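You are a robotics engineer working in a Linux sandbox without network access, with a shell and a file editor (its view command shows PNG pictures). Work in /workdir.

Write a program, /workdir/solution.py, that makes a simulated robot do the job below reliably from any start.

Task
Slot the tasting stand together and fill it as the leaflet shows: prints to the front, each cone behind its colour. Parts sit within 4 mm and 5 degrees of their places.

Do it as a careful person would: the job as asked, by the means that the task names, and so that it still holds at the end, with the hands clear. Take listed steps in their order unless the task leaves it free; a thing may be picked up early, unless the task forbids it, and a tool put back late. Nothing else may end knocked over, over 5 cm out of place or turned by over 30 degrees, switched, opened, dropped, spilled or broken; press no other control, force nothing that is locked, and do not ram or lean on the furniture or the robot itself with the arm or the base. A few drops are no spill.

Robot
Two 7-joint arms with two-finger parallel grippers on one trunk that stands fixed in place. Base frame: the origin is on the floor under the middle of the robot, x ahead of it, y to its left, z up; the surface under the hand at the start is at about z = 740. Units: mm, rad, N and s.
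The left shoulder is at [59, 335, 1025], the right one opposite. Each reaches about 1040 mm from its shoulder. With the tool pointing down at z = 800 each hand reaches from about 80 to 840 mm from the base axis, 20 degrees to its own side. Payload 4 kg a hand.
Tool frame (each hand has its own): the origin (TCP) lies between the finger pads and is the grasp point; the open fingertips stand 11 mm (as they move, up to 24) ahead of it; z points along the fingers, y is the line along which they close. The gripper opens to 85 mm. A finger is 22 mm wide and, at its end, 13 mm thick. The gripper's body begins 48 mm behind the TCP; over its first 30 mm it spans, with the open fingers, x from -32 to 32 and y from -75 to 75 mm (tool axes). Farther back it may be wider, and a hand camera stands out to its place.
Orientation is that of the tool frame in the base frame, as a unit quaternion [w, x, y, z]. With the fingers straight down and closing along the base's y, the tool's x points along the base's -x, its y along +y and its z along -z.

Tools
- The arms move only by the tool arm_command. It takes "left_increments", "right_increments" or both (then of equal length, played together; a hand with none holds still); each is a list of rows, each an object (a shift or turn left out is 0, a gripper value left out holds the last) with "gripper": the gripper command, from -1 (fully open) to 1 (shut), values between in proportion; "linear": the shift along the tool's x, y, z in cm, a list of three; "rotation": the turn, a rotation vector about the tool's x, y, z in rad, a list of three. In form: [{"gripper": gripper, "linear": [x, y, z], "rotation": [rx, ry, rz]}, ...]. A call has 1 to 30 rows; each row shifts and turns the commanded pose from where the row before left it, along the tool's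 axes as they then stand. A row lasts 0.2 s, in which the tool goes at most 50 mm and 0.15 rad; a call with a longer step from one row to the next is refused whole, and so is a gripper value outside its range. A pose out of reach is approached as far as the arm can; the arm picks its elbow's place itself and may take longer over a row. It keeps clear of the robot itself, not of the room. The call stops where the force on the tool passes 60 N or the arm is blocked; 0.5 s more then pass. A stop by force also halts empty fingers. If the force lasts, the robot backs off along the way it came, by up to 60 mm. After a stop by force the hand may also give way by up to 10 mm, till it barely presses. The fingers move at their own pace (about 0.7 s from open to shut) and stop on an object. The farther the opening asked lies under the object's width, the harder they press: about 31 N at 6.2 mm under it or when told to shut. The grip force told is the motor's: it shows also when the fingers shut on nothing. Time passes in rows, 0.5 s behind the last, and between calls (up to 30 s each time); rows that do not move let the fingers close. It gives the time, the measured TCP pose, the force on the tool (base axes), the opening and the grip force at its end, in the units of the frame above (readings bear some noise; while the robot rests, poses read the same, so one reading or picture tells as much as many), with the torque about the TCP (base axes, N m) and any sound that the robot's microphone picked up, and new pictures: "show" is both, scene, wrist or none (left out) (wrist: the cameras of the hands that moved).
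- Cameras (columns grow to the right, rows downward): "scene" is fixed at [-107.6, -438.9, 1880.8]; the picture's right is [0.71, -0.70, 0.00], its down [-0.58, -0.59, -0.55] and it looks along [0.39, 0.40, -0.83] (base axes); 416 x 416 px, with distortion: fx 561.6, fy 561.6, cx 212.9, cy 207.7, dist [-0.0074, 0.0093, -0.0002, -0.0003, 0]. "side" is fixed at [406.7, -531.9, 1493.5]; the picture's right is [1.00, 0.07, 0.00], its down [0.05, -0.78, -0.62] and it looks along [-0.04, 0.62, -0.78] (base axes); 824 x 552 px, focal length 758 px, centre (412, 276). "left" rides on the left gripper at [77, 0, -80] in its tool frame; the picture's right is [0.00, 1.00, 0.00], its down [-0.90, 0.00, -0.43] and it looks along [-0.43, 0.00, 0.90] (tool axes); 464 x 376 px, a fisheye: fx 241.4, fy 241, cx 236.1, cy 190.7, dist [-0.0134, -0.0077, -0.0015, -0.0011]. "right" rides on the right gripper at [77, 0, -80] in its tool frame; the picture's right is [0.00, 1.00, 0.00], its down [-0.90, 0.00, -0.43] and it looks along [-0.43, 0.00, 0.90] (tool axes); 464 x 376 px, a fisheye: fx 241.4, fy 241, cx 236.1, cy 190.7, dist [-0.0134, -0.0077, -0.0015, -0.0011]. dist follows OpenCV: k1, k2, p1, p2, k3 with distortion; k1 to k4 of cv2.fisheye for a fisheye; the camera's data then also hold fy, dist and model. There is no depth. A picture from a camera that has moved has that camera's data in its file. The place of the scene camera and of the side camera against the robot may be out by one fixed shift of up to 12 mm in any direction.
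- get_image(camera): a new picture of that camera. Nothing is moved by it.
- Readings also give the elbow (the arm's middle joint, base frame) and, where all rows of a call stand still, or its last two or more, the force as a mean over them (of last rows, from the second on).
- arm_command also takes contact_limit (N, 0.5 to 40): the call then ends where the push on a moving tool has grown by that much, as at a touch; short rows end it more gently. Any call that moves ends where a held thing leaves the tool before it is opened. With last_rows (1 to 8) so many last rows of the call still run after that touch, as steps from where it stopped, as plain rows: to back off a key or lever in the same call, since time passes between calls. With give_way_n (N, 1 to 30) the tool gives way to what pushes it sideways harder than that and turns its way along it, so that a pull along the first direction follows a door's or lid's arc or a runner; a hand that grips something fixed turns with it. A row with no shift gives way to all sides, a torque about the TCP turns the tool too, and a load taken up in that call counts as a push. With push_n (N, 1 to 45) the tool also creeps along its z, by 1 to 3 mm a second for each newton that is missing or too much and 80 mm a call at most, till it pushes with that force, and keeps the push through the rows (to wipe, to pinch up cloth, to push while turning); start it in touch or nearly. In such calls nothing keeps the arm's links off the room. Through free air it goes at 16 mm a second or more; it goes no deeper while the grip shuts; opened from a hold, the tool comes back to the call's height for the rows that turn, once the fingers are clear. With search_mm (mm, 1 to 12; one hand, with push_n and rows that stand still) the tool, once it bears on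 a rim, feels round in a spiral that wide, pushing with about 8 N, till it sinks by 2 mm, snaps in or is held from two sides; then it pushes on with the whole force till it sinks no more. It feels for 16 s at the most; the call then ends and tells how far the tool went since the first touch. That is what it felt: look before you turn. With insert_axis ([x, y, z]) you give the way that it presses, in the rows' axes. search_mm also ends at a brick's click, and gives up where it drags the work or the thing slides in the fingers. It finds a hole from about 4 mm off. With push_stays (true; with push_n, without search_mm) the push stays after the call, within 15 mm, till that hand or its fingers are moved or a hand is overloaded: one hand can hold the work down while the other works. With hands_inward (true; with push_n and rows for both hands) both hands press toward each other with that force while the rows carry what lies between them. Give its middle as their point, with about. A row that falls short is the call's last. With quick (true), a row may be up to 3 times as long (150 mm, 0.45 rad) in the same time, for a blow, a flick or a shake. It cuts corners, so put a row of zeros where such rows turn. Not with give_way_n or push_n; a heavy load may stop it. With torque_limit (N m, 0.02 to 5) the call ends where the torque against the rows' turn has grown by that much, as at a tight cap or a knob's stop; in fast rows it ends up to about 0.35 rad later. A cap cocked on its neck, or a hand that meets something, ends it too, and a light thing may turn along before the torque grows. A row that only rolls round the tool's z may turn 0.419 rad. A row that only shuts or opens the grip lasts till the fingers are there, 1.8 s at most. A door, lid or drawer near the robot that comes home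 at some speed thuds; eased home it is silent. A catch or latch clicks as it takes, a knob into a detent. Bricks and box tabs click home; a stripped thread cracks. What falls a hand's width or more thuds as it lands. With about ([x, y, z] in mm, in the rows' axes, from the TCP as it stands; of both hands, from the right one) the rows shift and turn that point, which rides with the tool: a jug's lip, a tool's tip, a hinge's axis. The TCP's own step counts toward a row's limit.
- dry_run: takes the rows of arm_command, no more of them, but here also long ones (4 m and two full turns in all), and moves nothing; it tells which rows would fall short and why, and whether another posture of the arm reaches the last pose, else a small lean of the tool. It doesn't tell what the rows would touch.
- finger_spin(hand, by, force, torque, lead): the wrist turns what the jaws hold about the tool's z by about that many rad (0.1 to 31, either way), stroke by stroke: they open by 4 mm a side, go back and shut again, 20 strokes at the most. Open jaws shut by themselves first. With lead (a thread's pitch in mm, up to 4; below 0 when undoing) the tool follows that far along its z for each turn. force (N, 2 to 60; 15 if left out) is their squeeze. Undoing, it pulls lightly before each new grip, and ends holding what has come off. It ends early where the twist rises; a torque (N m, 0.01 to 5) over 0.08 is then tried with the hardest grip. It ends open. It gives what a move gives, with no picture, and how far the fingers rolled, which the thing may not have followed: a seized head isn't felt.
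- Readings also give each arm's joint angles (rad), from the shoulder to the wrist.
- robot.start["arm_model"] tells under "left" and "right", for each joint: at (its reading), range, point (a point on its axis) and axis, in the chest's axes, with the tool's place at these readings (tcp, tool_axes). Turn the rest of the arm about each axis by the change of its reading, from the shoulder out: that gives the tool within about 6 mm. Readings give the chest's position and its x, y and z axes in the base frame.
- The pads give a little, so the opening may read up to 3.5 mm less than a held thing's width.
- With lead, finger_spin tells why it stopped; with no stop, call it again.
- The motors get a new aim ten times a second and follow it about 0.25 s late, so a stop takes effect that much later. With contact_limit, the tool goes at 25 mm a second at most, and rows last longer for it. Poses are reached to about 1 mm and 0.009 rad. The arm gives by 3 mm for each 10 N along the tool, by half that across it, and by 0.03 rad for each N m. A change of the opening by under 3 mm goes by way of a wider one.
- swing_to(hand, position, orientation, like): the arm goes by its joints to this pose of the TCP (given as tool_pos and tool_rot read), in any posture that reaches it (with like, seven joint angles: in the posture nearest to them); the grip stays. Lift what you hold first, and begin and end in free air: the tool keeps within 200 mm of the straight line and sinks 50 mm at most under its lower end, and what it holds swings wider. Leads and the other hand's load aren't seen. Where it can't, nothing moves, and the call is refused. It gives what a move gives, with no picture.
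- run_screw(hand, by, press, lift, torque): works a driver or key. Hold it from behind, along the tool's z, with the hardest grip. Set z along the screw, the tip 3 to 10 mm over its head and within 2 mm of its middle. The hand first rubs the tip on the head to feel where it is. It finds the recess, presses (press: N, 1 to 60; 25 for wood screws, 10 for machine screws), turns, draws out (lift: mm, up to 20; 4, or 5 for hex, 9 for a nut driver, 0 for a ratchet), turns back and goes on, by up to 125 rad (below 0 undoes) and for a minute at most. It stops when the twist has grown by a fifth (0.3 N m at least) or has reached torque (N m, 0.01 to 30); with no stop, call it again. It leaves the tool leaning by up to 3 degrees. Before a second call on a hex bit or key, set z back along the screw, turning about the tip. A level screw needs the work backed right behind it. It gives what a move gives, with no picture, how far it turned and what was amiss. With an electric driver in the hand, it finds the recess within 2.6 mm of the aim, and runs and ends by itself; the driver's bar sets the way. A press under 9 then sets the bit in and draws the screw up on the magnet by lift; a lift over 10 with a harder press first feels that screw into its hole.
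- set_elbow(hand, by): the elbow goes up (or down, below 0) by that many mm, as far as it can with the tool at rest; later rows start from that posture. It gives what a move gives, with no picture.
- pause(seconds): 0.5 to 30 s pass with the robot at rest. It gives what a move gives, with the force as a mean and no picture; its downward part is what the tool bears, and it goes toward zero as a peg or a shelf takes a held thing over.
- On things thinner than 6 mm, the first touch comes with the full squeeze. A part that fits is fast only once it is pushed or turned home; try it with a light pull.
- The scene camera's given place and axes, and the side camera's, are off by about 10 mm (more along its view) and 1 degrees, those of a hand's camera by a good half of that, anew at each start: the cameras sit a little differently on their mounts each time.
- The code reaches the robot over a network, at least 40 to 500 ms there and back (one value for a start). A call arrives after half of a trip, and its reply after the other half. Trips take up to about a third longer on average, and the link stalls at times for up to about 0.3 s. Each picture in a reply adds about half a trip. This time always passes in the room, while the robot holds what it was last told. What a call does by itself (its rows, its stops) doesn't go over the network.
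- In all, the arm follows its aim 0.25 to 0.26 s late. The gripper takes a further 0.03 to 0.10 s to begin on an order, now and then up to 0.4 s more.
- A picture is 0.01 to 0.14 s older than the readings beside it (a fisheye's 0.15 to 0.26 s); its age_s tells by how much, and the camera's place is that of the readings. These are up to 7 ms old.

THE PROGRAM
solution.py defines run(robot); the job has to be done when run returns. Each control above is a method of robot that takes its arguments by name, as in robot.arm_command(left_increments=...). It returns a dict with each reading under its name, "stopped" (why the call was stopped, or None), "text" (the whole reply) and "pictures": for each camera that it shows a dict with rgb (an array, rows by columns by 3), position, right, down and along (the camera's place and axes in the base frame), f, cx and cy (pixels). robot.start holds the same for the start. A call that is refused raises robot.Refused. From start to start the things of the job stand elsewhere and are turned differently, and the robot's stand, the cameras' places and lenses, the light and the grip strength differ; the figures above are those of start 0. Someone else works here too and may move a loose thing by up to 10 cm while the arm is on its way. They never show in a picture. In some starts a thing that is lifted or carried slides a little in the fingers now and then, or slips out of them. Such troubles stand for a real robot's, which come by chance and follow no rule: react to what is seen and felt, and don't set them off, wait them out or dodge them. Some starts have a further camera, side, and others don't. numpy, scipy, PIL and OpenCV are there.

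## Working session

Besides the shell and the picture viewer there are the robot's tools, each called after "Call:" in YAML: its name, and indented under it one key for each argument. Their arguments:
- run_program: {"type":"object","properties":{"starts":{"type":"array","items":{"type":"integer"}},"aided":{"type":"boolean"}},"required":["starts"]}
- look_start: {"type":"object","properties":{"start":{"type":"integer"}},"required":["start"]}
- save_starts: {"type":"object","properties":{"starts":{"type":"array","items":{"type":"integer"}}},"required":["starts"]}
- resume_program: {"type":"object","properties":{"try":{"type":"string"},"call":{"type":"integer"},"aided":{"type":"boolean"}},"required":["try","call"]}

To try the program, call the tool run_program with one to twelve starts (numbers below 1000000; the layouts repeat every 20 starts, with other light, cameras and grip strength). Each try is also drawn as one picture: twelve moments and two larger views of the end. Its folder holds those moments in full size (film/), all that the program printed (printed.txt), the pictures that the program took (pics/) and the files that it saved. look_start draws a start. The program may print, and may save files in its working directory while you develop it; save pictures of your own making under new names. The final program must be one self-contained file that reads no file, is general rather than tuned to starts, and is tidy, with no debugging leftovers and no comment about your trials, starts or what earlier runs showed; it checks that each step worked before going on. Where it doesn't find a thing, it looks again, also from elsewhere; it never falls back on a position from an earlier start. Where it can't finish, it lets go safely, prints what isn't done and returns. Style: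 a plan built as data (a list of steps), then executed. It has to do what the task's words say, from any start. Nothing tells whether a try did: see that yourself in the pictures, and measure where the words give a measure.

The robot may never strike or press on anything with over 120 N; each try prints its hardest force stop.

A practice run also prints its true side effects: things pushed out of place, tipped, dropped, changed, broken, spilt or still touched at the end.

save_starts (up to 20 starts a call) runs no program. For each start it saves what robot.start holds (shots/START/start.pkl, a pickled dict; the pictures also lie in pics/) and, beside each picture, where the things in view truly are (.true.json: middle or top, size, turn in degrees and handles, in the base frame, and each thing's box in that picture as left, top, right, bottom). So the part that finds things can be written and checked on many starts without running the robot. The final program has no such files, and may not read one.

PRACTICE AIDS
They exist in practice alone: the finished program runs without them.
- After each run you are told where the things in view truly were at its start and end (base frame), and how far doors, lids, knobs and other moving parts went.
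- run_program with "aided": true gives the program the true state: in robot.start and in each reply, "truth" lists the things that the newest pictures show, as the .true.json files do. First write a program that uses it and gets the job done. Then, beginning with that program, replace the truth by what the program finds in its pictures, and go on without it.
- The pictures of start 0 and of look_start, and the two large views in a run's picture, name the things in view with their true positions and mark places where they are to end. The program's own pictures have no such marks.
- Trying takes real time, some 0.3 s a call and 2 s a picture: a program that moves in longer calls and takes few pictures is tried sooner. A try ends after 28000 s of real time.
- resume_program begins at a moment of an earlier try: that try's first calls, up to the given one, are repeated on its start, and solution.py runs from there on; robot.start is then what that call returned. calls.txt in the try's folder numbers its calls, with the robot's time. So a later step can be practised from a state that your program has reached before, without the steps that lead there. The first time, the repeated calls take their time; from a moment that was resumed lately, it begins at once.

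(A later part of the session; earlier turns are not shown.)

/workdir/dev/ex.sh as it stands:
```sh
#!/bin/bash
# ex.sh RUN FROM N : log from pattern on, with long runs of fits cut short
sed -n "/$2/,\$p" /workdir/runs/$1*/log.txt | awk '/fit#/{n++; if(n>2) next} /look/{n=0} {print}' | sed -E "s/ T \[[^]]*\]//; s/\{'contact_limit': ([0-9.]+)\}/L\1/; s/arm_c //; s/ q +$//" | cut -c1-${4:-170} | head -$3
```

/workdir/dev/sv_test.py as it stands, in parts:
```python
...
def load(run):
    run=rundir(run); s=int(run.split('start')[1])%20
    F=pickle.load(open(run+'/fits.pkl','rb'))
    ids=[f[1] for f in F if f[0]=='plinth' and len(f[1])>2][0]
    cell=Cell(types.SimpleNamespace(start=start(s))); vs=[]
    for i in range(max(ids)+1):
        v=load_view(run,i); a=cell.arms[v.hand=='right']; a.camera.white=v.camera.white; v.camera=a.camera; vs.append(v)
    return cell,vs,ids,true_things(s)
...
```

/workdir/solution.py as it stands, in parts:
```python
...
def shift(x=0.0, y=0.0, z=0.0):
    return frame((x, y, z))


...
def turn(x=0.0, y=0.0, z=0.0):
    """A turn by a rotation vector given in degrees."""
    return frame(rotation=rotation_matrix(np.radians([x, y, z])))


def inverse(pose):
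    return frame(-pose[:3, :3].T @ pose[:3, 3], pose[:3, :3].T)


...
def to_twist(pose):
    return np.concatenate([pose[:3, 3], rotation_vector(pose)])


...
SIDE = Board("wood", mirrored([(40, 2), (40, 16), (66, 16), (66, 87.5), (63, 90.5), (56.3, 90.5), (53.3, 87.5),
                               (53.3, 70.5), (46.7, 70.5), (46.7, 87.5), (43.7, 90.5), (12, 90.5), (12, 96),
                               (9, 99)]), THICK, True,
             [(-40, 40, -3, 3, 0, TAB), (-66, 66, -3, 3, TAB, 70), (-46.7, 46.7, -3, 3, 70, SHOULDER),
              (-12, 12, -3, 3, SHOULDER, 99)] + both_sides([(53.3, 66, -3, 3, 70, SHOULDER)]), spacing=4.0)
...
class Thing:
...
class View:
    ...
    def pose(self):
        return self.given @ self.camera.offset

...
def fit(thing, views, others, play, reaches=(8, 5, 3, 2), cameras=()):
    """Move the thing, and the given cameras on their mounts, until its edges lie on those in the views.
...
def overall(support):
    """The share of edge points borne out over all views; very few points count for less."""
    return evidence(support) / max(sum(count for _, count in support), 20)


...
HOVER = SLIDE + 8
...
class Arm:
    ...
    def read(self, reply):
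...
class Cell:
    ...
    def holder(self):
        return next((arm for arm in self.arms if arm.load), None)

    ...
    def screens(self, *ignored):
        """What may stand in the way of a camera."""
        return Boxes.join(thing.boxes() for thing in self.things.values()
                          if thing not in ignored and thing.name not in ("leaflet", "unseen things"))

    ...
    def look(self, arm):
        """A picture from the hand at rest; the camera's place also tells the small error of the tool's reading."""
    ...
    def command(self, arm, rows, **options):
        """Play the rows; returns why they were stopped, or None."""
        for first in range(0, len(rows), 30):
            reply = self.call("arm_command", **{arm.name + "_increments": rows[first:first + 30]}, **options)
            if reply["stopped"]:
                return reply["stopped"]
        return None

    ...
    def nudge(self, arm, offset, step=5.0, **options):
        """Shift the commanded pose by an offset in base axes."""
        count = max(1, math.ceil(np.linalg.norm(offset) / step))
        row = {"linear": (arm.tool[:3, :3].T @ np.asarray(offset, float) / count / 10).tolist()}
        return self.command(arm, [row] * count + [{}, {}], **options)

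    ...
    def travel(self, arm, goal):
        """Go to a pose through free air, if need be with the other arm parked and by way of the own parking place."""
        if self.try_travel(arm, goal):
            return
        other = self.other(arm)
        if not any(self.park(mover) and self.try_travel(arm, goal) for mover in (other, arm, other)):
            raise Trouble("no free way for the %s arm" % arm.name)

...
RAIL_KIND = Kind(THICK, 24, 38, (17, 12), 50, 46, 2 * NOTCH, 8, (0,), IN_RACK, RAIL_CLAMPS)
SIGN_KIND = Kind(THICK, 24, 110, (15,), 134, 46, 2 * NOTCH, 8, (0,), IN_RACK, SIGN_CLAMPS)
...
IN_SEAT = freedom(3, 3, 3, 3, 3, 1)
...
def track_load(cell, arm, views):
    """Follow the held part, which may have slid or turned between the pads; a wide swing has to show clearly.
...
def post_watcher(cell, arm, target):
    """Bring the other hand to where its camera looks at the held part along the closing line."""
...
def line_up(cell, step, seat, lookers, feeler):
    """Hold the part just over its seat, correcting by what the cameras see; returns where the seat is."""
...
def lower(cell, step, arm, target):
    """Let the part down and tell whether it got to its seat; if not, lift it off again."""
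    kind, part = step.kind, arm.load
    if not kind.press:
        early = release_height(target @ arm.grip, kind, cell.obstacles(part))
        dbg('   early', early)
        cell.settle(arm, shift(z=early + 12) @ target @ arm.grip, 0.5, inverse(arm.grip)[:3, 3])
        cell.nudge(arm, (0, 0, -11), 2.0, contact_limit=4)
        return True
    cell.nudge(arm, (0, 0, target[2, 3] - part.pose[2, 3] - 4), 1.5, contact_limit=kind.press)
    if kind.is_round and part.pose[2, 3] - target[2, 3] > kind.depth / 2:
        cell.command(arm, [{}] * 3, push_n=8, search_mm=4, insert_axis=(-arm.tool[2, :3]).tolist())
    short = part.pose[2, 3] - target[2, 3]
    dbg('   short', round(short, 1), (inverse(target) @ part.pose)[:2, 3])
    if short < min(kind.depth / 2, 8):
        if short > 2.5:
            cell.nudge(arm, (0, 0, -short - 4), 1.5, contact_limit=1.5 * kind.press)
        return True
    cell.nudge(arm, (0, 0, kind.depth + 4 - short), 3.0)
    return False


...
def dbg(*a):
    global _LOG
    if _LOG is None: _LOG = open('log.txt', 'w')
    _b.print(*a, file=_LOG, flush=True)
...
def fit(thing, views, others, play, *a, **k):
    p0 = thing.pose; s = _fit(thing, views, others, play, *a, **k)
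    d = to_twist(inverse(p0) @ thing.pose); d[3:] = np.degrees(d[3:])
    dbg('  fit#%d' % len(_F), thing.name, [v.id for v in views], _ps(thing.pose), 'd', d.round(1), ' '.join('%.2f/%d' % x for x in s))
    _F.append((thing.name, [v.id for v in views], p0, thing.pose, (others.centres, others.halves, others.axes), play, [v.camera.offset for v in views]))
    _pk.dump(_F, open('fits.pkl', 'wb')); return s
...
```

```bash
cd /workdir/dev; cat p3_vision.py | sed -n 95,348p
```

```text
    def mask(self, boxes):
        """For each pixel, whether one of the boxes shows in it."""
        mask = np.zeros(self.rgb.shape[:2], np.float32)
        for corners in carry(inverse(self.pose), boxes.corners):
            if corners[:, 2].min() > 5:
                rays = (corners[:, None] + corners).reshape(-1, 3)
                cv2.fillConvexPoly(mask, cv2.convexHull(np.int32(np.round(self.pixels_of_rays(rays)))), 1)
        return mask

    def novelty(self, paint, known):
        """For each pixel, from -1 to 1, whether it shows the paint where none of the known things explains it.

        Against the table, a white part shows by being brighter, or by its labels.
        """
        like, paints = self.likeness(paint), (paint,)
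        if paint == "white":
            value = cv2.GaussianBlur(self.rgb.mean(2), (0, 0), 1.0)
            usual = cv2.GaussianBlur(value * like, (0, 0), 30) / (cv2.GaussianBlur(like, (0, 0), 30) + 1e-6)
            dark = self.mask(Boxes.join(thing.boxes() for thing in known if thing.shape is not LEAFLET))
            like = like * np.maximum(np.clip((value / (usual + 1) - 1.02) / 0.06, 0, 1), cv2.erode(dark, None))
            like, paints = np.maximum(like, self.likeness("cone")), paints + CONE_COLOURS
        alike = Boxes.join([self.robot] + [thing.boxes() for thing in known if thing.shape.paint in paints])
        return cv2.GaussianBlur((2 * like - 1) * (1 - self.mask(alike)), (0, 0), 1.5)


def sample(image, pixels):
    pixels = np.ascontiguousarray(pixels, np.float32)
    return cv2.remap(image, pixels, None, cv2.INTER_LINEAR, borderMode=cv2.BORDER_REPLICATE)


def visible_edges(view, thing, others):
    """The thing's edge points that the view shows, in the thing's frame."""
    eye = carry(inverse(thing.pose), view.eye)
    points, tangents, inward, paints = thing.shape.edges(eye)
    world = carry(thing.pose, points)
    keep = view.covers(view.pixels(world))
    keep[keep] = ~view.robot.grown(1.0).hide(view.eye, world[keep])
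    keep[keep] = ~others.grown(-0.4).hide(view.eye, world[keep])
    if isinstance(thing.shape, Board):
        keep[keep] = ~thing.shape.boxes.grown(-1.5).hide(eye, points[keep])
    return points[keep], tangents[keep], inward[keep], paints[keep]


def match_edges(view, thing, edges, reach):
    """Look across each edge, up to reach pixels, for the step in colour that it makes."""
    points, tangents, inward, paints = edges
    here = view.pixels(carry(thing.pose, points))
    along = unit(view.pixels(carry(thing.pose, points + 0.5 * tangents)) - here)
    normals = np.stack([along[:, 1], -along[:, 0]], 1)
    inside = view.pixels(carry(thing.pose, points + 0.5 * inward)) - here
    normals[(normals * inside).sum(1) > 0] *= -1
    steps = np.arange(-reach - 3, reach + 3.01, 0.5)
    lines = here[:, None] + steps[None, :, None] * normals[:, None]
    profile = sum(sample(view.rgb, lines + aside * along[:, None]) for aside in (-1, 0, 1)) / 3
    contrast = 2 * np.linalg.norm(ndimage.gaussian_filter1d(profile, 1.2, axis=1, order=1), axis=2)
    fitting = np.full(contrast.shape, 0.3)
    for paint in set(paints) - {""}:
        rows = paints == paint
        like = ndimage.uniform_filter1d(sample(view.likeness(paint), lines[rows]), 3, axis=1)
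        inner, outer = np.roll(like, 4, axis=1), np.roll(like, -4, axis=1)
        fitting[rows] = 0.03 + 0.2 * inner + np.maximum(inner - outer, 0)
    peak = (contrast >= np.roll(contrast, 1, 1)) & (contrast > np.roll(contrast, -1, 1)) & (np.abs(steps) <= reach)
    score = peak * (contrast > 3) * np.sqrt(contrast) * fitting * np.exp(-0.5 * (steps / (0.8 * reach)) ** 2)
    best, rows = np.clip(score.argmax(1), 1, len(steps) - 2), np.arange(len(points))
    before, top, after = (contrast[rows, best + k] for k in (-1, 0, 1))
    offsets = steps[best] + 0.25 * np.clip((before - after) / np.minimum(before - 2 * top + after, -1e-6), -2, 2)
    trust = (score[rows, best] > 0) * np.clip(top / 15, 0, 1) * np.clip(0.2 + fitting[rows, best], 0, 1)
    return here + offsets[:, None] * normals, normals, trust


def fit(thing, views, others, play, reaches=(8, 5, 3, 2), cameras=()):
    """Move the thing, and the given cameras on their mounts, until its edges lie on those in the views.

    Returns the share of the edge points that are borne out in each view, and their number.
    """
    prior = thing.pose
    size = 6 + 6 * len(cameras)
    spread = np.concatenate([play] + [MOUNT_PLAY] * len(cameras))
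    support = []
    for reach in reaches:
        matches = []
        for view in views:
            edges = visible_edges(view, thing, others)
            matches.append((edges[0], *match_edges(view, thing, edges, reach)) if len(edges[0]) else None)
        for scale in (0.5 * reach, 0.35 * reach, 0.22 * reach, 0.22 * reach):
            normal = np.diag(spread ** -2.0)
            drift = [to_twist(inverse(prior) @ thing.pose)] + [to_twist(camera.offset) for camera in cameras]
            pull = -normal @ np.concatenate(drift)
            support = []
            for view, match in zip(views, matches):
                if match is None:
                    support.append((0.0, 0))
                    continue
                points, found, normals, trust = match
                relative = inverse(view.pose) @ thing.pose
                rays = carry(relative, points)
                here = view.pixels_of_rays(rays)
                errors = ((found - here) * normals).sum(1)
                slopes = np.stack([((view.pixels_of_rays(rays + 0.01 * axis) - here) * normals).sum(1) / 0.01
                                   for axis in np.eye(3)], 1)
                own = slopes @ relative[:3, :3]
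                jacobian = np.zeros((len(points), size))
                jacobian[:, :6] = np.hstack([own, np.cross(points, own)])
                if view.camera in cameras:
                    first = 6 + 6 * cameras.index(view.camera)
                    jacobian[:, first:first + 6] = -np.hstack([slopes, np.cross(rays, slopes)])
                weights = trust / (1 + (errors / scale) ** 2) ** 2 / (2 * scale) ** 2
                normal += jacobian.T @ (weights[:, None] * jacobian)
                pull += jacobian.T @ (weights * errors)
                support.append((float(np.mean((trust > 0.1) & (np.abs(errors) < 0.9))), len(points)))
            step = np.linalg.solve(normal, pull)
            thing.pose = thing.pose @ from_twist(step[:6])
            for index, camera in enumerate(cameras):
                camera.offset = camera.offset @ from_twist(step[6 + 6 * index:12 + 6 * index])
    return support


def evidence(support):
    """How many edge points are borne out over all views."""
    return sum(share * count for share, count in support)


def overall(support):
    """The share of edge points borne out over all views; very few points count for less."""
    return evidence(support) / max(sum(count for _, count in support), 20)


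def peaks(views, marks, area, yaws, others=None, pitch=4.0):
    """The places on the table where the marks (points, paint, weight) agree best with the views: (score, pose)."""
    pad = int(max(np.hypot(*points[:, :2].T).max() for points, _, _ in marks) / pitch) + 2
    xs = np.arange(area[0] - pad * pitch, area[1] + pad * pitch, pitch)
    ys = np.arange(area[2] - pad * pitch, area[3] + pad * pitch, pitch)
    maps = {}
    for points, paint, _ in marks:
        for height in set(np.round(points[:, 2])):
            if (paint, height) not in maps:
                maps[paint, height] = ground_map(views, paint, xs, ys, TABLE + height, others)
    scores = np.zeros((len(yaws), len(xs) - 2 * pad, len(ys) - 2 * pad), np.float32)
    for score, yaw in zip(scores, yaws):
        for points, paint, weight in marks:
            cells = np.round(carry(turn(z=yaw), points)[:, :2] / pitch).astype(int) + pad
            for (i, j), height in zip(cells, np.round(points[:, 2])):
                score += weight / len(points) * maps[paint, height][i:i + score.shape[0], j:j + score.shape[1]]
    apart = int(24 / pitch)
    while True:
        k, i, j = np.unravel_index(scores.argmax(), scores.shape)
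        yield float(scores[k, i, j]), shift(xs[i + pad], ys[j + pad], TABLE) @ turn(z=yaws[k])
        scores[:, max(i - apart, 0):i + apart + 1, max(j - apart, 0):j + apart + 1] = -1


def search(*arguments):
    return next(peaks(*arguments))


def ground_map(views, paint, xs, ys, height, others):
    """The likeness of a paint over a level grid, as a mean of the views that see each cell."""
    points = grid(xs, ys, [height])
    coarse = grid(xs[::3], ys[::3], [height])
    total, count = np.zeros((len(xs), len(ys)), np.float32), 0.3
    for view in views:
        hidden = Boxes.join([view.robot] + ([others] if others else [])).hide(view.eye, coarse)
        hidden = np.kron(hidden.reshape(len(xs[::3]), -1), np.ones((3, 3), bool))[:len(xs), :len(ys)]
        pixels = view.pixels(points).reshape(len(xs), len(ys), 2)
        shown = view.covers(pixels) & ~hidden
        total += shown * sample(view.likeness(paint), pixels)
        count = count + shown
    return (total / count).astype(np.float32)


def hunt(views, shape, known, point, random):
    """Poses of any tilt near a point in which the shape's outline fits the views: random ones, improved by steps."""
    centre = (shape.boxes.corners.min((0, 1)) + shape.boxes.corners.max((0, 1))) / 2
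    points, _, inward, paints = shape.edges(centre + 2000 * shape.normal)
    inward = inward - np.outer(inward @ shape.normal, shape.normal)
    usable = np.flatnonzero(np.linalg.norm(inward, axis=1) > 0.7)
    usable = usable[::max(1, len(usable) // 40)]
    points, inward, outline = points[usable] - centre, unit(inward[usable]), np.isin(paints[usable], ("", shape.paint))
    marks = np.vstack([points + 4 * inward, (points - 6 * inward)[outline]]).astype(np.float32)
    weights = np.repeat([1 / len(points), -1 / outline.sum()], [len(points), outline.sum()]) / len(views)
    maps = [view.novelty(shape.paint, known) for view in views]

    def lowest(turns):
        return (turns[:, 2] @ points.T).min(1)

    def rate(turns, places):
        world = np.float32(marks @ turns.transpose(0, 2, 1) + places[:, None])
        scores = sum(sample(image, view.pixels(world)) @ weights for view, image in zip(views, maps))
        return scores - np.maximum(TABLE - 3 - places[:, 2] - lowest(turns), 0) / 20

    starts, count = [], 10000
    for _ in range(20):
        angles = random.uniform(-180, 180, (count, 3))
        angles[:, 1] = random.normal(0, 10, count)
        turns = Rotation.from_euler("ZYX", angles, degrees=True).as_matrix()
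        places = np.column_stack([point[:2] + random.normal(0, 100, (count, 2)),
                                  TABLE - lowest(turns) + 110 * random.random(count) ** 3])
        best = np.argsort(-rate(turns, places))[:12]
        starts.append((turns[best], places[best]))
    turns, places = map(np.concatenate, zip(*starts))
    tries, rows = 24, np.arange(len(turns))
    for spread in np.geomspace(10, 0.7, 30):
        steps = random.normal(0, spread, (len(rows), tries, 6)) * (random.random((len(rows), tries, 6)) < 0.6)
        steps[:, 0] = 0
        twists = Rotation.from_rotvec(np.radians(steps[..., 3:].reshape(-1, 3))).as_matrix()
        turns, places = np.repeat(turns, tries, 0) @ twists, (places[:, None] + steps[..., :3]).reshape(-1, 3)
        scores = rate(turns, places)
        best = rows * tries + scores.reshape(-1, tries).argmax(1)
        turns, places, scores = turns[best], places[best], scores[best]
    found = []
    for k in np.argsort(-scores):
        if len(found) < 10 and all(np.abs(marks @ (turns[k] - turns[j]).T + places[k] - places[j]).max() > 12
                                   for j in found):
            found.append(k)
    dbg('   hunt', scores[found].round(2))
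    return [frame(places[k], turns[k]) @ shift(*-centre) for k in found], centre


def rim(half_x, half_y, height, step=20):
    """Points round a level rectangle."""
    xs, ys = (np.linspace(-half, half, int(2 * half / step) + 1) for half in (half_x, half_y))
    return np.vstack([grid(xs, [-half_y, half_y], [height]), grid([-half_x, half_x], ys, [height])])


def disc(radius, height, count=8):
    return ring(radius, height, np.arange(count) * 2 * np.pi / count)[0]


def on_leaflet(xs, ups):
    return carry(turn(x=-LEAFLET_LEAN), grid(xs, [0], ups))


PLINTH_MARKS = [(rim(127, 81, PLINTH_TOP, 30), "brown", 0.6), (rim(60, 40, PLINTH_TOP, 40), "brown", 0.4),
                (rim(148, 102, PLINTH_TOP / 2, 30), "brown", -0.8)]
SHELF_MARKS = [(grid(np.arange(-125, 126, 25), [-20, 20], [20]), "wood", 0.7),
               (grid([-104, -53, 0, 53, 104], [0], [20]), "wood", 0.3),
               (grid(HOLES, [-6, 6], [20]), "wood", -0.5), (rim(140, 35, 20, 30), "wood", -0.6)]
SIGN_MARKS = [(grid(np.arange(-120, 121, 24), [0], [36, 124]), "red", 0.6),
              (grid([-124, 124], [0], [36, 60, 84, 104]), "red", 0.4),
              (grid([-142, 142], [0], [36, 60, 84, 104]), "red", -0.4),
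              (grid(np.arange(-60, 61, 30), [-42, -84], [84]), "wood", 0.4)]
POT_MARKS = [(np.vstack([disc(6, 48), disc(4, 54, 4)]), "picks", 1.0), (disc(22, 44, 12), "picks", -1.2),
             (np.vstack([disc(22, 44, 12), disc(10, 0, 6)]), "white", 0.4)]
LEAFLET_MARKS = [(np.vstack([on_leaflet(np.linspace(60, 152, 6), [18, 74]), on_leaflet([-125, -105, -80], [35]),
                             on_leaflet([-115, -95, -75], [68])]), "ink", 1.0),
                 (np.vstack([on_leaflet([-170, -45, -15, 15, 42, 172], [18, 35, 68]),
                             on_leaflet([70, 100, 130], [2])]), "ink", -1.2)]


def cone_marks(colour):
    """A cone in the carrier shows its colour on its flank from some side, and nothing of it further out."""
    return [(disc(10, 93), colour, 1.0), (disc(2, 36, 4), colour, 0.4), (disc(36, 104, 12), colour, -1.0)]
```

```bash
cd /workdir/dev; for d in 020_start5 021_start0 021_start16 021_start18 027_start66 038_start1047 038_start1109; do echo == $d; ./ex.sh $d "STEP sign" 400 190 | sed '/STEP .* cone/,$d' | awk '/   short/{print p; print; k=1; next} k&&/sign board \[/{print; k=0} {p=$0}' | sed -E 's/ q \[[^]]*\]//' | head -12; done; sed -n '/def borne_out/,/^def /p' p5_survey.py; sed -n '/def find_stray/,/^def /p' p5_survey.py; cat build.py
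```

```text
== 020_start5
#244 736s l 30 L8 [648.3, -3.5, 932.6] F [-0.8, -0.5, -1.8] w 6.1 32.6 stopped in row 23 (left hand): touch
   short 16.4 [ 0.01 -0.07]
  fit#374 sign board [67, 68] [648.3 -10.0 843.9|-87.7 t1.0] d [ 1.8  0.  -0.2 -0.  -0.9  0. ] 0.40/62 0.86/119
#260 764s l 4 L8 [647.9, -4.2, 917.8] F [-1.7, 1.3, 7.2] w 6.1 33.1
   short 1.7 [ 0.86 -0.36]
  fit#418 sign board [71, 72] [648.9 -8.3 799.1|-87.5 t0.2] d [-0.4  0.5  0.1  0.2 -0.1 -0. ] 0.88/85 0.95/82
== 021_start0
#276 876s l 30 L8 [472.7, -10.2, 937.8] F [0.2, 0.6, 0.7] w 6.0 29.8 stopped in row 21 (left hand): touch
   short 20.9 [-0.16  2.18]
  fit#178 sign board [72, 73] [472.2 -8.3 842.7|-91.7 t0.0] d [ 0.8  0.2 -0.4  0.  -0.5 -0.1] 0.65/60 1.00/110
#282 892s l 4 L8 [471.1, -10.8, 918.5] F [-2.0, 1.7, 10.2] w 6.0 29.9
   short 1.2 [0.09 0.53]
  fit#182 sign board [74, 75] [471.1 -8.2 799.7|-91.6 t0.3] d [ 0.2  0.4  0.7  0.2  0.3 -0. ] 0.95/130 0.93/88
== 021_start16
#226 628s l 5 L8 [628.9, 38.9, 913.8] F [2.5, -0.6, 2.4] w 5.9 19.1
   short -3.2 [-1.5  -0.72]
  fit#155 sign board [67, 68] [627.8 36.2 798.5|-31.1 t0.9] d [-0.1 -2.8 -0.5 -0.9 -0.1  0.5] 0.51/92 0.16/86
#260 749s l 30 L8 [629.0, 38.0, 939.7] F [1.7, -0.1, -0.2] w 5.9 19.3 stopped in row 26 (left hand): touch
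   short 14.7 [ 2.62 -0.21]
  fit#234 sign board [78, 79] [626.8 39.0 842.0|-31.8 t0.6] d [-1.5  0.3  0.5  0.1  0.5  0. ] 0.82/67 0.99/109
#266 764s l 4 L8 [629.2, 39.3, 925.4] F [-1.4, 1.0, 4.7] w 5.9 18.6
   short 0.7 [0.89 0.33]
  fit#238 sign board [80, 81] [629.1 38.6 799.4|-31.6 t0.5] d [-0.1 -0.2  0.4  0.5 -0.1  0. ] 0.92/96 0.98/90
== 021_start18
#247 754s l 30 L8 [390.5, 44.7, 941.2] F [1.0, 1.1, -0.6] w 6.0 27.1 stopped in row 21 (left hand): touch
   short 17.9 [2.5  1.14]
  fit#215 sign board [69, 70] [387.3 38.5 842.6|81.2 t2.1] d [-3.4  0.1  0.2  0.   1.9 -0.1] 0.46/59 0.86/118
#256 774s l 30 L8 [390.4, 39.6, 944.0] F [1.3, 1.5, 0.5] w 6.0 27.0 stopped in row 19 (left hand): touch
   short 20.8 [-1.34  0.62]
  fit#259 sign board [73, 74] [388.3 39.6 843.7|82.0 t0.2] d [-0.6 -0.   0.2  0.   0.4  0.2] 0.41/58 0.88/118
#264 791s l 30 L8 [389.9, 40.3, 943.5] F [0.9, -0.2, 0.3] w 6.0 26.7 stopped in row 19 (left hand): touch
   short 20.7 [-1.09 -0.  ]
  fit#281 sign board [75, 76] [387.0 38.8 843.4|81.8 t0.7] d [-0.6  0.1  0.2  0.   0.4 -0.2] 0.38/58 0.88/117
#279 822s l 30 L8 [391.0, 39.4, 925.0] F [1.4, 0.2, 0.8] w 6.0 27.6 stopped in row 30 (left hand): touch
   short 2.4 [-0.94  0.39]
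  fit#325 sign board [79, 80] [388.8 40.1 798.1|81.4 t0.3] d [-0.5  0.5 -0.9  0.1 -0.3 -0.1] 0.99/112 0.80/85
== 027_start66
#183 530s l 30 L8 [474.1, 25.9, 923.0] F [-0.4, -0.1, -0.2] w 5.7 27.1 stopped in row 30 (left hand): touch
   short 5.7 [0.74 0.5 ]
  fit#73 sign board [50, 51] [474.4 28.7 799.6|-95.6 t0.1] d [ 0.4  0.5  0.6  0.  -0.1  0. ] 1.00/70 0.94/88
== 038_start1047
#190 510s l 30 L8 [584.4, 9.8, 930.1] F [1.9, -1.2, 0.4] w 6.1 35.2 stopped in row 26 (left hand): touch
   short 13.4 [0.68 0.26]
  fit#222 sign board [50, 51] [584.8 11.4 841.1|-91.8 t2.0] d [-2.8  0.1  0.1 -0.1  1.7 -0.2] 0.73/55 0.96/120
#205 540s l 30 L8 [583.3, 9.5, 928.5] F [0.7, -0.8, -1.1] w 6.1 35.5 stopped in row 26 (left hand): touch
   short 11.9 [3.58 0.28]
  fit#270 sign board [54, 55] [584.4 12.3 842.5|-91.5 t3.0] d [-4.6  0.   0.  -0.   2.9  0.1] 0.88/57 0.68/117
#217 569s l 30 L8 [585.5, 13.5, 933.4] F [0.1, 0.8, -1.3] w 6.1 34.7 stopped in row 22 (left hand): touch
   short 16.9 [ 2.33 -0.56]
  fit#334 sign board [58, 59] [584.2 9.3 842.7|-91.5 t0.9] d [-1.6 -0.2 -0.3 -0.2  0.9  0.1] 0.71/59 0.92/119
#223 585s l 30 L8 [583.5, 11.8, 929.1] F [0.7, -1.5, -0.6] w 6.1 34.5 stopped in row 26 (left hand): touch
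   short 12.7 [2.28 1.32]
  fit#358 sign board [60, 61] [583.6 11.5 841.8|-91.5 t2.4] d [-3.7  0.   0.5 -0.   2.1 -0.1] 0.68/59 0.97/119
== 038_start1109
#185 493s l 30 L8 [491.9, 72.5, 931.1] F [-1.6, 2.1, 1.1] w 5.8 40.9 stopped in row 25 (left hand): touch
   short 13.4 [-0.51 -0.35]
  fit#141 sign board [52, 53] [497.4 70.5 842.8|-15.7 t1.5] d [ 2.   0.6 -0.1  0.2 -1.5 -0.1] 0.78/55 0.91/118
#201 520s l 4 L8 [494.2, 71.6, 918.2] F [1.2, 1.9, 7.5] w 5.8 40.8
   short 0.4 [-0.82  0.55]
  fit#149 sign board [56, 57] [495.7 69.9 800.2|-15.5 t0.5] d [ 0.4 -0.9  1.2  0.4  0.3 -0.1] 0.85/99 0.73/93
def borne_out(cell, thing, views, play, guesses=(), least=0.55, reaches=(8, 5, 3, 2)):
    """Fit the thing from its pose and, unless that does well, from other guesses too.

    A board's long edges fit anywhere along them, so a middling fit is also tried further along.
    If the views bear out none of the fits, the thing keeps its pose.
    """
    screens = cell.screens(thing)

    def match(guess):
        trial = Thing(thing.name, thing.shape, guess)
        support = fit(trial, views, screens, play, reaches)
        share = overall(support)
        return Match(evidence(support) * share * (1 if guess is thing.pose else 0.72), share, trial.pose)

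    matches = [match(thing.pose)]
    if matches[0].share <= 0.8:
        matches += map(match, guesses)
    best = max((each for each in matches if each.share >= least), default=None)
    if best and best.share < 0.7 and isinstance(thing.shape, Board):
        slid = max(match(best.pose @ shift(x)) for x in range(-95, 96, 10))
        best = slid if slid.share > max(best.share + 0.1, 0.65) else best
    if best:
        thing.pose = best.pose
    return best is not None


def look_over(cell, point, yaw=0.0):
def find_stray(cell, part, seat):
    """Look for a part that may lie in any way, first where it was last known; returns the views that show it."""
    home = cell.homes.get(part.name, part.pose)
    guesses = [part.pose, seat] + [home @ shift(x) for x in range(-36, 37, 12)]
    for x, y in (part.pose[:2, 3], home[:2, 3], (330, 0), (600, 150), (600, -150), (330, 300), (330, -300)):
        for arm in cell.arms:
            cell.park(arm)
        point = np.array([x, y, TABLE + 30])
        views = look_over(cell, point)
        for bearing in (0, 70, -70):
            views += look_at(cell, point, bearing, 330)
        dbg('STRAY', part.name, [view.id for view in views], point)
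        follow_shoved(cell, views)
        if views and match_stray(cell, part, views, point, guesses):
            face_front(cell, part, views)
            dbg('FOUND', part.name, part.boxes().corners.mean((0, 1)), part.pose[:3, 2])
            return views
    raise Trouble("can't find the " + part.name)


def find_again(cell, name):
import glob,sys
src=''.join(open(f).read() for f in sorted(glob.glob('/workdir/dev/p[0-9]_*.py'))).rstrip()+'\n'
open('/workdir/dev/sol.py','w').write(src)
if 'final' in sys.argv: src=''.join(l for l in src.splitlines(True) if not l.lstrip().startswith('dbg('))
open('/workdir/solution.py','w').write(src+('' if 'final' in sys.argv else open('/workdir/dev/tail_dev.py').read()))

for a in sys.argv[1:]:
    if a.startswith('hook_'): open('/workdir/solution.py','a').write(open('/workdir/dev/'+a+'.py').read())
```

```bash
cd /workdir/dev; mkdir -p bak/038; cp p[0-9]_*.py bak/038/; cat > hook_jam.py <<'EOF'

# ==== jam experiments
_put_down = put_down
_JAMS = [0]
def _state(cell, arm, lookers, target, tag):
    views = [cell.look(l) for l in lookers]
    track_load(cell, arm, views)
    out = []
    for side in [t for t in cell.things.values() if t.shape is SIDE]:
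        trial = Thing(side.name, SIDE, side.pose)
        s = max(((overall(fit(t, views, cell.screens(side), IN_SEAT)), k, t) for k, t in enumerate(Thing(side.name, SIDE, shift(z=z) @ side.pose) for z in (0, 8))), key=lambda r: r[:2])
        out.append('%.2f %s' % (s[0], (to_twist(inverse(side.pose) @ s[2].pose) * [1, 1, 1, 57.3, 57.3, 57.3]).round(1)))
    dbg('JAM', tag, (to_twist(inverse(target) @ arm.load.pose) * [1, 1, 1, 57.3, 57.3, 57.3]).round(1), out)
def put_down(cell, step, seat):
    if step.kind not in (RAIL_KIND, SIGN_KIND):
        return _put_down(cell, step, seat)
    arm = cell.holder(); part = arm.load
    target = cell.things["plinth"].pose @ seat
    cell.travel(arm, shift(z=step.kind.depth + HOVER) @ target @ arm.grip)
    lookers = [arm] + post_watcher(cell, arm, target)
    trials = [(2, 0, 0), (0, 1.3, 0), (0, 0, 0.6), (-2, -1, 0), (1.5, 0, -0.6), (3, 0, 0), (0, -2, 0), (-1.5, 0.7, 0.4)]
    if step.kind is SIGN_KIND: trials += [(-3, 0, 0), (0, 0, -1.0), (1, 1, 0), (-2, 0, 0.6), (2, -1.5, 0), (-1, -1, -0.5)]
    for x, y, yaw in trials:
        goal = line_up(cell, step, seat @ turn(z=yaw), lookers, (x, y))
        target = goal @ shift(-x, -y) @ turn(z=-yaw)
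        cell.nudge(arm, (0, 0, target[2, 3] - part.pose[2, 3] - 4), 1.5, contact_limit=8)
        short = part.pose[2, 3] - target[2, 3]
        dbg('JAM', step.part, 'offset', (x, y, yaw), 'short %.1f' % short, (inverse(target) @ part.pose)[:2, 3], arm.force)
        if 5 < short < 24:
            _state(cell, arm, lookers, target, '   stuck')
            down = (-arm.tool[2, :3]).tolist()
            remedies = [dict(push_n=14, search_mm=2, insert_axis=down), dict(push_n=12, give_way_n=2, insert_axis=down)]
            order = remedies[::-1] if _JAMS[0] % 2 else remedies
            _JAMS[0] += 1
            for options in order:
                try:
                    cell.command(arm, [{}] * (3 if 'search_mm' in options else 20), **options)
                except Trouble as t:
                    dbg('JAM refused', t); continue
                dbg('JAM    remedy', list(options)[1], 'short %.1f' % (part.pose[2, 3] - target[2, 3]), arm.force)
                _state(cell, arm, lookers, target, '   after')
                if part.pose[2, 3] - target[2, 3] < 3: break
        cell.nudge(arm, (0, 0, step.kind.depth + 4 - (part.pose[2, 3] - target[2, 3])), 3.0)
    _put_down(cell, step, seat)
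_make_plan = make_plan
def make_plan(cell, colours):
    return _make_plan(cell, colours)[:5]
def inspect(cell, plan): pass
EOF
python3 build.py hook_jam; python3 -c "import ast;ast.parse(open('/workdir/solution.py').read())"
```

```text
(no output)
```

Call:
run_program:
  starts: [1077,1047,1109,18]

```text
start 1077: the program ran to its end; ended at 2109 s after 805 calls; force stops 0; side effects: none; picture: runs/039_start1077/film.png
truly, at the start (base frame, mm): stand plinth middle [458.0, -7.0, 752.0], turned -89.0 degrees; side board middle [418.0, 290.0, 795.0], turned -93.0 degrees; side board middle [460.0, 288.0, 795.0], turned -93.0 degrees; label rail middle [376.0, 293.0, 771.0], turned -93.0 degrees; sign board middle [502.0, 286.0, 813.0], turned -93.0 degrees; cone shelf middle [260.0, 257.0, 757.0], turned -97.0 degrees; red sample cone middle [412.0, -252.0, 806.0], turned -107.0 degrees; yellow sample cone middle [266.0, -208.0, 806.0], turned -107.0 degrees; green sample cone middle [484.0, -275.0, 806.0], turned -107.0 degrees; blue sample cone middle [339.0, -230.0, 806.0], turned -107.0 degrees; toothpick pot middle [328.0, 75.0, 769.0], turned -49.0 degrees; board rest middle [439.0, 289.0, 752.0], turned -93.0 degrees; cone carrier middle [375.0, -241.0, 782.0], turned -107.0 degrees; shelf rest middle [260.0, 257.0, 747.0], turned -97.0 degrees; leaflet middle [676.0, -28.0, 873.0], turned -89.0 degrees; cover knob middle [506.0, 500.0, 753.0], turned 90.0 degrees
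truly, at the end (base frame, mm): stand plinth middle [450.0, -17.0, 752.0], turned -90.0 degrees; side board middle [469.0, -133.0, 798.0], turned -180.0 degrees; side board middle [468.0, 97.0, 798.0], turned -180.0 degrees; label rail middle [419.0, -18.0, 824.0], turned -90.0 degrees; sign board middle [519.0, -18.0, 866.0], turned -90.0 degrees; cone shelf middle [468.0, -17.0, 842.0], turned -90.0 degrees; red sample cone middle [412.0, -252.0, 806.0], turned -107.0 degrees; yellow sample cone middle [266.0, -208.0, 806.0], turned -107.0 degrees; green sample cone middle [484.0, -275.0, 806.0], turned -107.0 degrees; blue sample cone middle [339.0, -230.0, 806.0], turned -107.0 degrees; toothpick pot middle [328.0, 75.0, 769.0], turned -49.0 degrees; press arm middle [466.0, -595.0, 827.0], turned -90.0 degrees; pink snack pot middle [280.0, 610.0, 765.0], turned -88.0 degrees; cloth cover middle [466.0, -610.0, 798.0], turned -90.0 degrees; teal snack pot middle [393.0, 609.0, 765.0], turned -94.0 degrees; red scrap tray middle [289.0, -725.0, 751.0], turned -90.0 degrees
The stand is built and filled.

start 1047: the program ran to its end; ended at 1301 s after 516 calls; force stops 0; side effects: none; picture: runs/039_start1047/film.png
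truly, at the start (base frame, mm): stand plinth middle [516.0, 11.0, 752.0], turned -92.0 degrees; side board middle [503.0, 361.0, 795.0], turned -98.0 degrees; side board middle [545.0, 355.0, 795.0], turned -98.0 degrees; label rail middle [462.0, 367.0, 771.0], turned -98.0 degrees; sign board middle [586.0, 350.0, 813.0], turned -98.0 degrees; cone shelf middle [315.0, 297.0, 757.0], turned -99.0 degrees; red sample cone middle [460.0, -223.0, 806.0], turned -85.0 degrees; yellow sample cone middle [309.0, -236.0, 806.0], turned -85.0 degrees; green sample cone middle [536.0, -216.0, 806.0], turned -85.0 degrees; blue sample cone middle [385.0, -230.0, 806.0], turned -85.0 degrees; toothpick pot middle [307.0, -3.0, 769.0], turned -169.0 degrees; cone carrier middle [423.0, -226.0, 782.0], turned -85.0 degrees; board rest middle [524.0, 358.0, 752.0], turned -98.0 degrees; leaflet middle [738.0, 4.0, 873.0], turned -92.0 degrees; burnt heating bar middle [336.0, -395.0, 756.0], turned -90.0 degrees; card rest middle [336.0, -395.0, 746.0], turned -90.0 degrees
truly, at the end (base frame, mm): stand plinth middle [513.0, 11.0, 752.0], turned -91.0 degrees; side board middle [530.0, -104.0, 798.0], turned 179.0 degrees; side board middle [533.0, 126.0, 798.0], turned 179.0 degrees; label rail middle [482.0, 12.0, 824.0], turned -91.0 degrees; sign board middle [581.0, 10.0, 866.0], turned -91.0 degrees; cone shelf middle [531.0, 11.0, 842.0], turned -91.0 degrees; red sample cone middle [460.0, -223.0, 806.0], turned -85.0 degrees; yellow sample cone middle [309.0, -236.0, 806.0], turned -85.0 degrees; green sample cone middle [536.0, -216.0, 806.0], turned -85.0 degrees; blue sample cone middle [385.0, -230.0, 806.0], turned -85.0 degrees; toothpick pot middle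 [307.0, -3.0, 769.0], turned -169.0 degrees; pink snack pot middle [330.0, 660.0, 765.0], turned -88.0 degrees; red scrap tray middle [339.0, -675.0, 751.0], turned -90.0 degrees; seed jar middle [371.0, 550.0, 763.0], turned -90.0 degrees; press arm middle [516.0, -545.0, 827.0], turned -90.0 degrees; red snack pot middle [330.0, 772.0, 765.0], turned -87.0 degrees
The stand is built and filled.

start 1109: the program ran to its end; ended at 1776 s after 815 calls; force stops 0; side effects: none; picture: runs/039_start1109/film.png
truly, at the start (base frame, mm): stand plinth middle [477.0, 5.0, 752.0], turned -15.0 degrees; side board middle [506.0, 279.0, 795.0], turned -80.0 degrees; side board middle [547.0, 286.0, 795.0], turned -80.0 degrees; label rail middle [465.0, 271.0, 771.0], turned -80.0 degrees; sign board middle [589.0, 293.0, 813.0], turned -80.0 degrees; cone shelf middle [314.0, 298.0, 757.0], turned -83.0 degrees; red sample cone middle [464.0, -211.0, 806.0], turned -98.0 degrees; yellow sample cone middle [313.0, -191.0, 806.0], turned -98.0 degrees; green sample cone middle [539.0, -221.0, 806.0], turned -98.0 degrees; blue sample cone middle [389.0, -201.0, 806.0], turned -98.0 degrees; toothpick pot middle [432.0, -358.0, 769.0], turned 11.0 degrees; cone carrier middle [426.0, -206.0, 782.0], turned -98.0 degrees; board rest middle [527.0, 282.0, 752.0], turned -80.0 degrees; shelf rest middle [314.0, 298.0, 747.0], turned -83.0 degrees; leaflet middle [747.0, 13.0, 873.0], turned -89.0 degrees; burnt heating bar middle [336.0, -445.0, 756.0], turned -90.0 degrees
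truly, at the end (base frame, mm): stand plinth middle [476.0, -3.0, 752.0], turned -14.0 degrees; side board middle [592.0, -14.0, 798.0], turned -104.0 degrees; side board middle [369.0, 43.0, 798.0], turned -104.0 degrees; label rail middle [468.0, -33.0, 824.0], turned -14.0 degrees; sign board middle [492.0, 63.0, 866.0], turned -14.0 degrees; cone shelf middle [480.0, 15.0, 842.0], turned 166.0 degrees; red sample cone middle [464.0, -211.0, 806.0], turned -98.0 degrees; yellow sample cone middle [313.0, -191.0, 806.0], turned -98.0 degrees; green sample cone middle [539.0, -221.0, 806.0], turned -98.0 degrees; blue sample cone middle [389.0, -201.0, 806.0], turned -98.0 degrees; toothpick pot middle [432.0, -358.0, 769.0], turned 11.0 degrees; pink snack pot middle [330.0, 610.0, 765.0], turned -88.0 degrees; red snack pot middle [330.0, 723.0, 765.0], turned -87.0 degrees; press arm middle [516.0, -595.0, 827.0], turned -90.0 degrees; red scrap tray middle [339.0, -725.0, 751.0], turned -90.0 degrees; teal snack pot middle [443.0, 610.0, 765.0], turned -94.0 degrees
The stand is built and filled.

start 18: the program ran to its end; ended at 1831 s after 518 calls; force stops 0; side effects: none; picture: runs/039_start18/film.png
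truly, at the start (base frame, mm): stand plinth middle [458.0, 31.0, 752.0], turned 81.0 degrees; side board middle [456.0, 350.0, 795.0], turned -98.0 degrees; side board middle [498.0, 344.0, 795.0], turned -98.0 degrees; label rail middle [415.0, 356.0, 771.0], turned -98.0 degrees; sign board middle [540.0, 338.0, 813.0], turned -98.0 degrees; cone shelf middle [296.0, 331.0, 757.0], turned -105.0 degrees; red sample cone middle [411.0, -200.0, 806.0], turned -94.0 degrees; yellow sample cone middle [259.0, -189.0, 806.0], turned -94.0 degrees; green sample cone middle [486.0, -205.0, 806.0], turned -94.0 degrees; blue sample cone middle [335.0, -195.0, 806.0], turned -94.0 degrees; toothpick pot middle [240.0, 34.0, 769.0], turned 78.0 degrees; board rest middle [477.0, 347.0, 752.0], turned -98.0 degrees; cone carrier middle [373.0, -197.0, 782.0], turned -94.0 degrees; leaflet middle [694.0, -3.0, 873.0], turned -90.0 degrees; shelf rest middle [296.0, 331.0, 747.0], turned -105.0 degrees; cover knob middle [506.0, 550.0, 753.0], turned 90.0 degrees
truly, at the end (base frame, mm): stand plinth middle [454.0, 30.0, 752.0], turned 82.0 degrees; side board middle [426.0, -35.0, 767.0], turned -9.0 degrees; side board middle [445.0, 106.0, 767.0], turned -6.0 degrees; label rail middle [485.0, 24.0, 795.0], turned 81.0 degrees; sign board middle [543.0, 338.0, 813.0], turned -98.0 degrees; cone shelf middle [436.0, 32.0, 773.0], turned -98.0 degrees; red sample cone middle [411.0, -200.0, 806.0], turned -94.0 degrees; yellow sample cone middle [259.0, -189.0, 806.0], turned -94.0 degrees; green sample cone middle [486.0, -205.0, 806.0], turned -94.0 degrees; blue sample cone middle [335.0, -195.0, 806.0], turned -94.0 degrees; toothpick pot middle [240.0, 34.0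, 769.0], turned 78.0 degrees; press arm middle [466.0, -545.0, 827.0], turned -90.0 degrees; seed jar middle [321.0, 550.0, 763.0], turned -90.0 degrees; red scrap tray middle [289.0, -675.0, 751.0], turned -90.0 degrees; cloth cover middle [466.0, -560.0, 798.0], turned -90.0 degrees; jar lid middle [421.0, 550.0, 746.0], turned 90.0 degrees
Stopped: no hand can take the cone shelf to its place.
Not in place: cone shelf, sign board.
```

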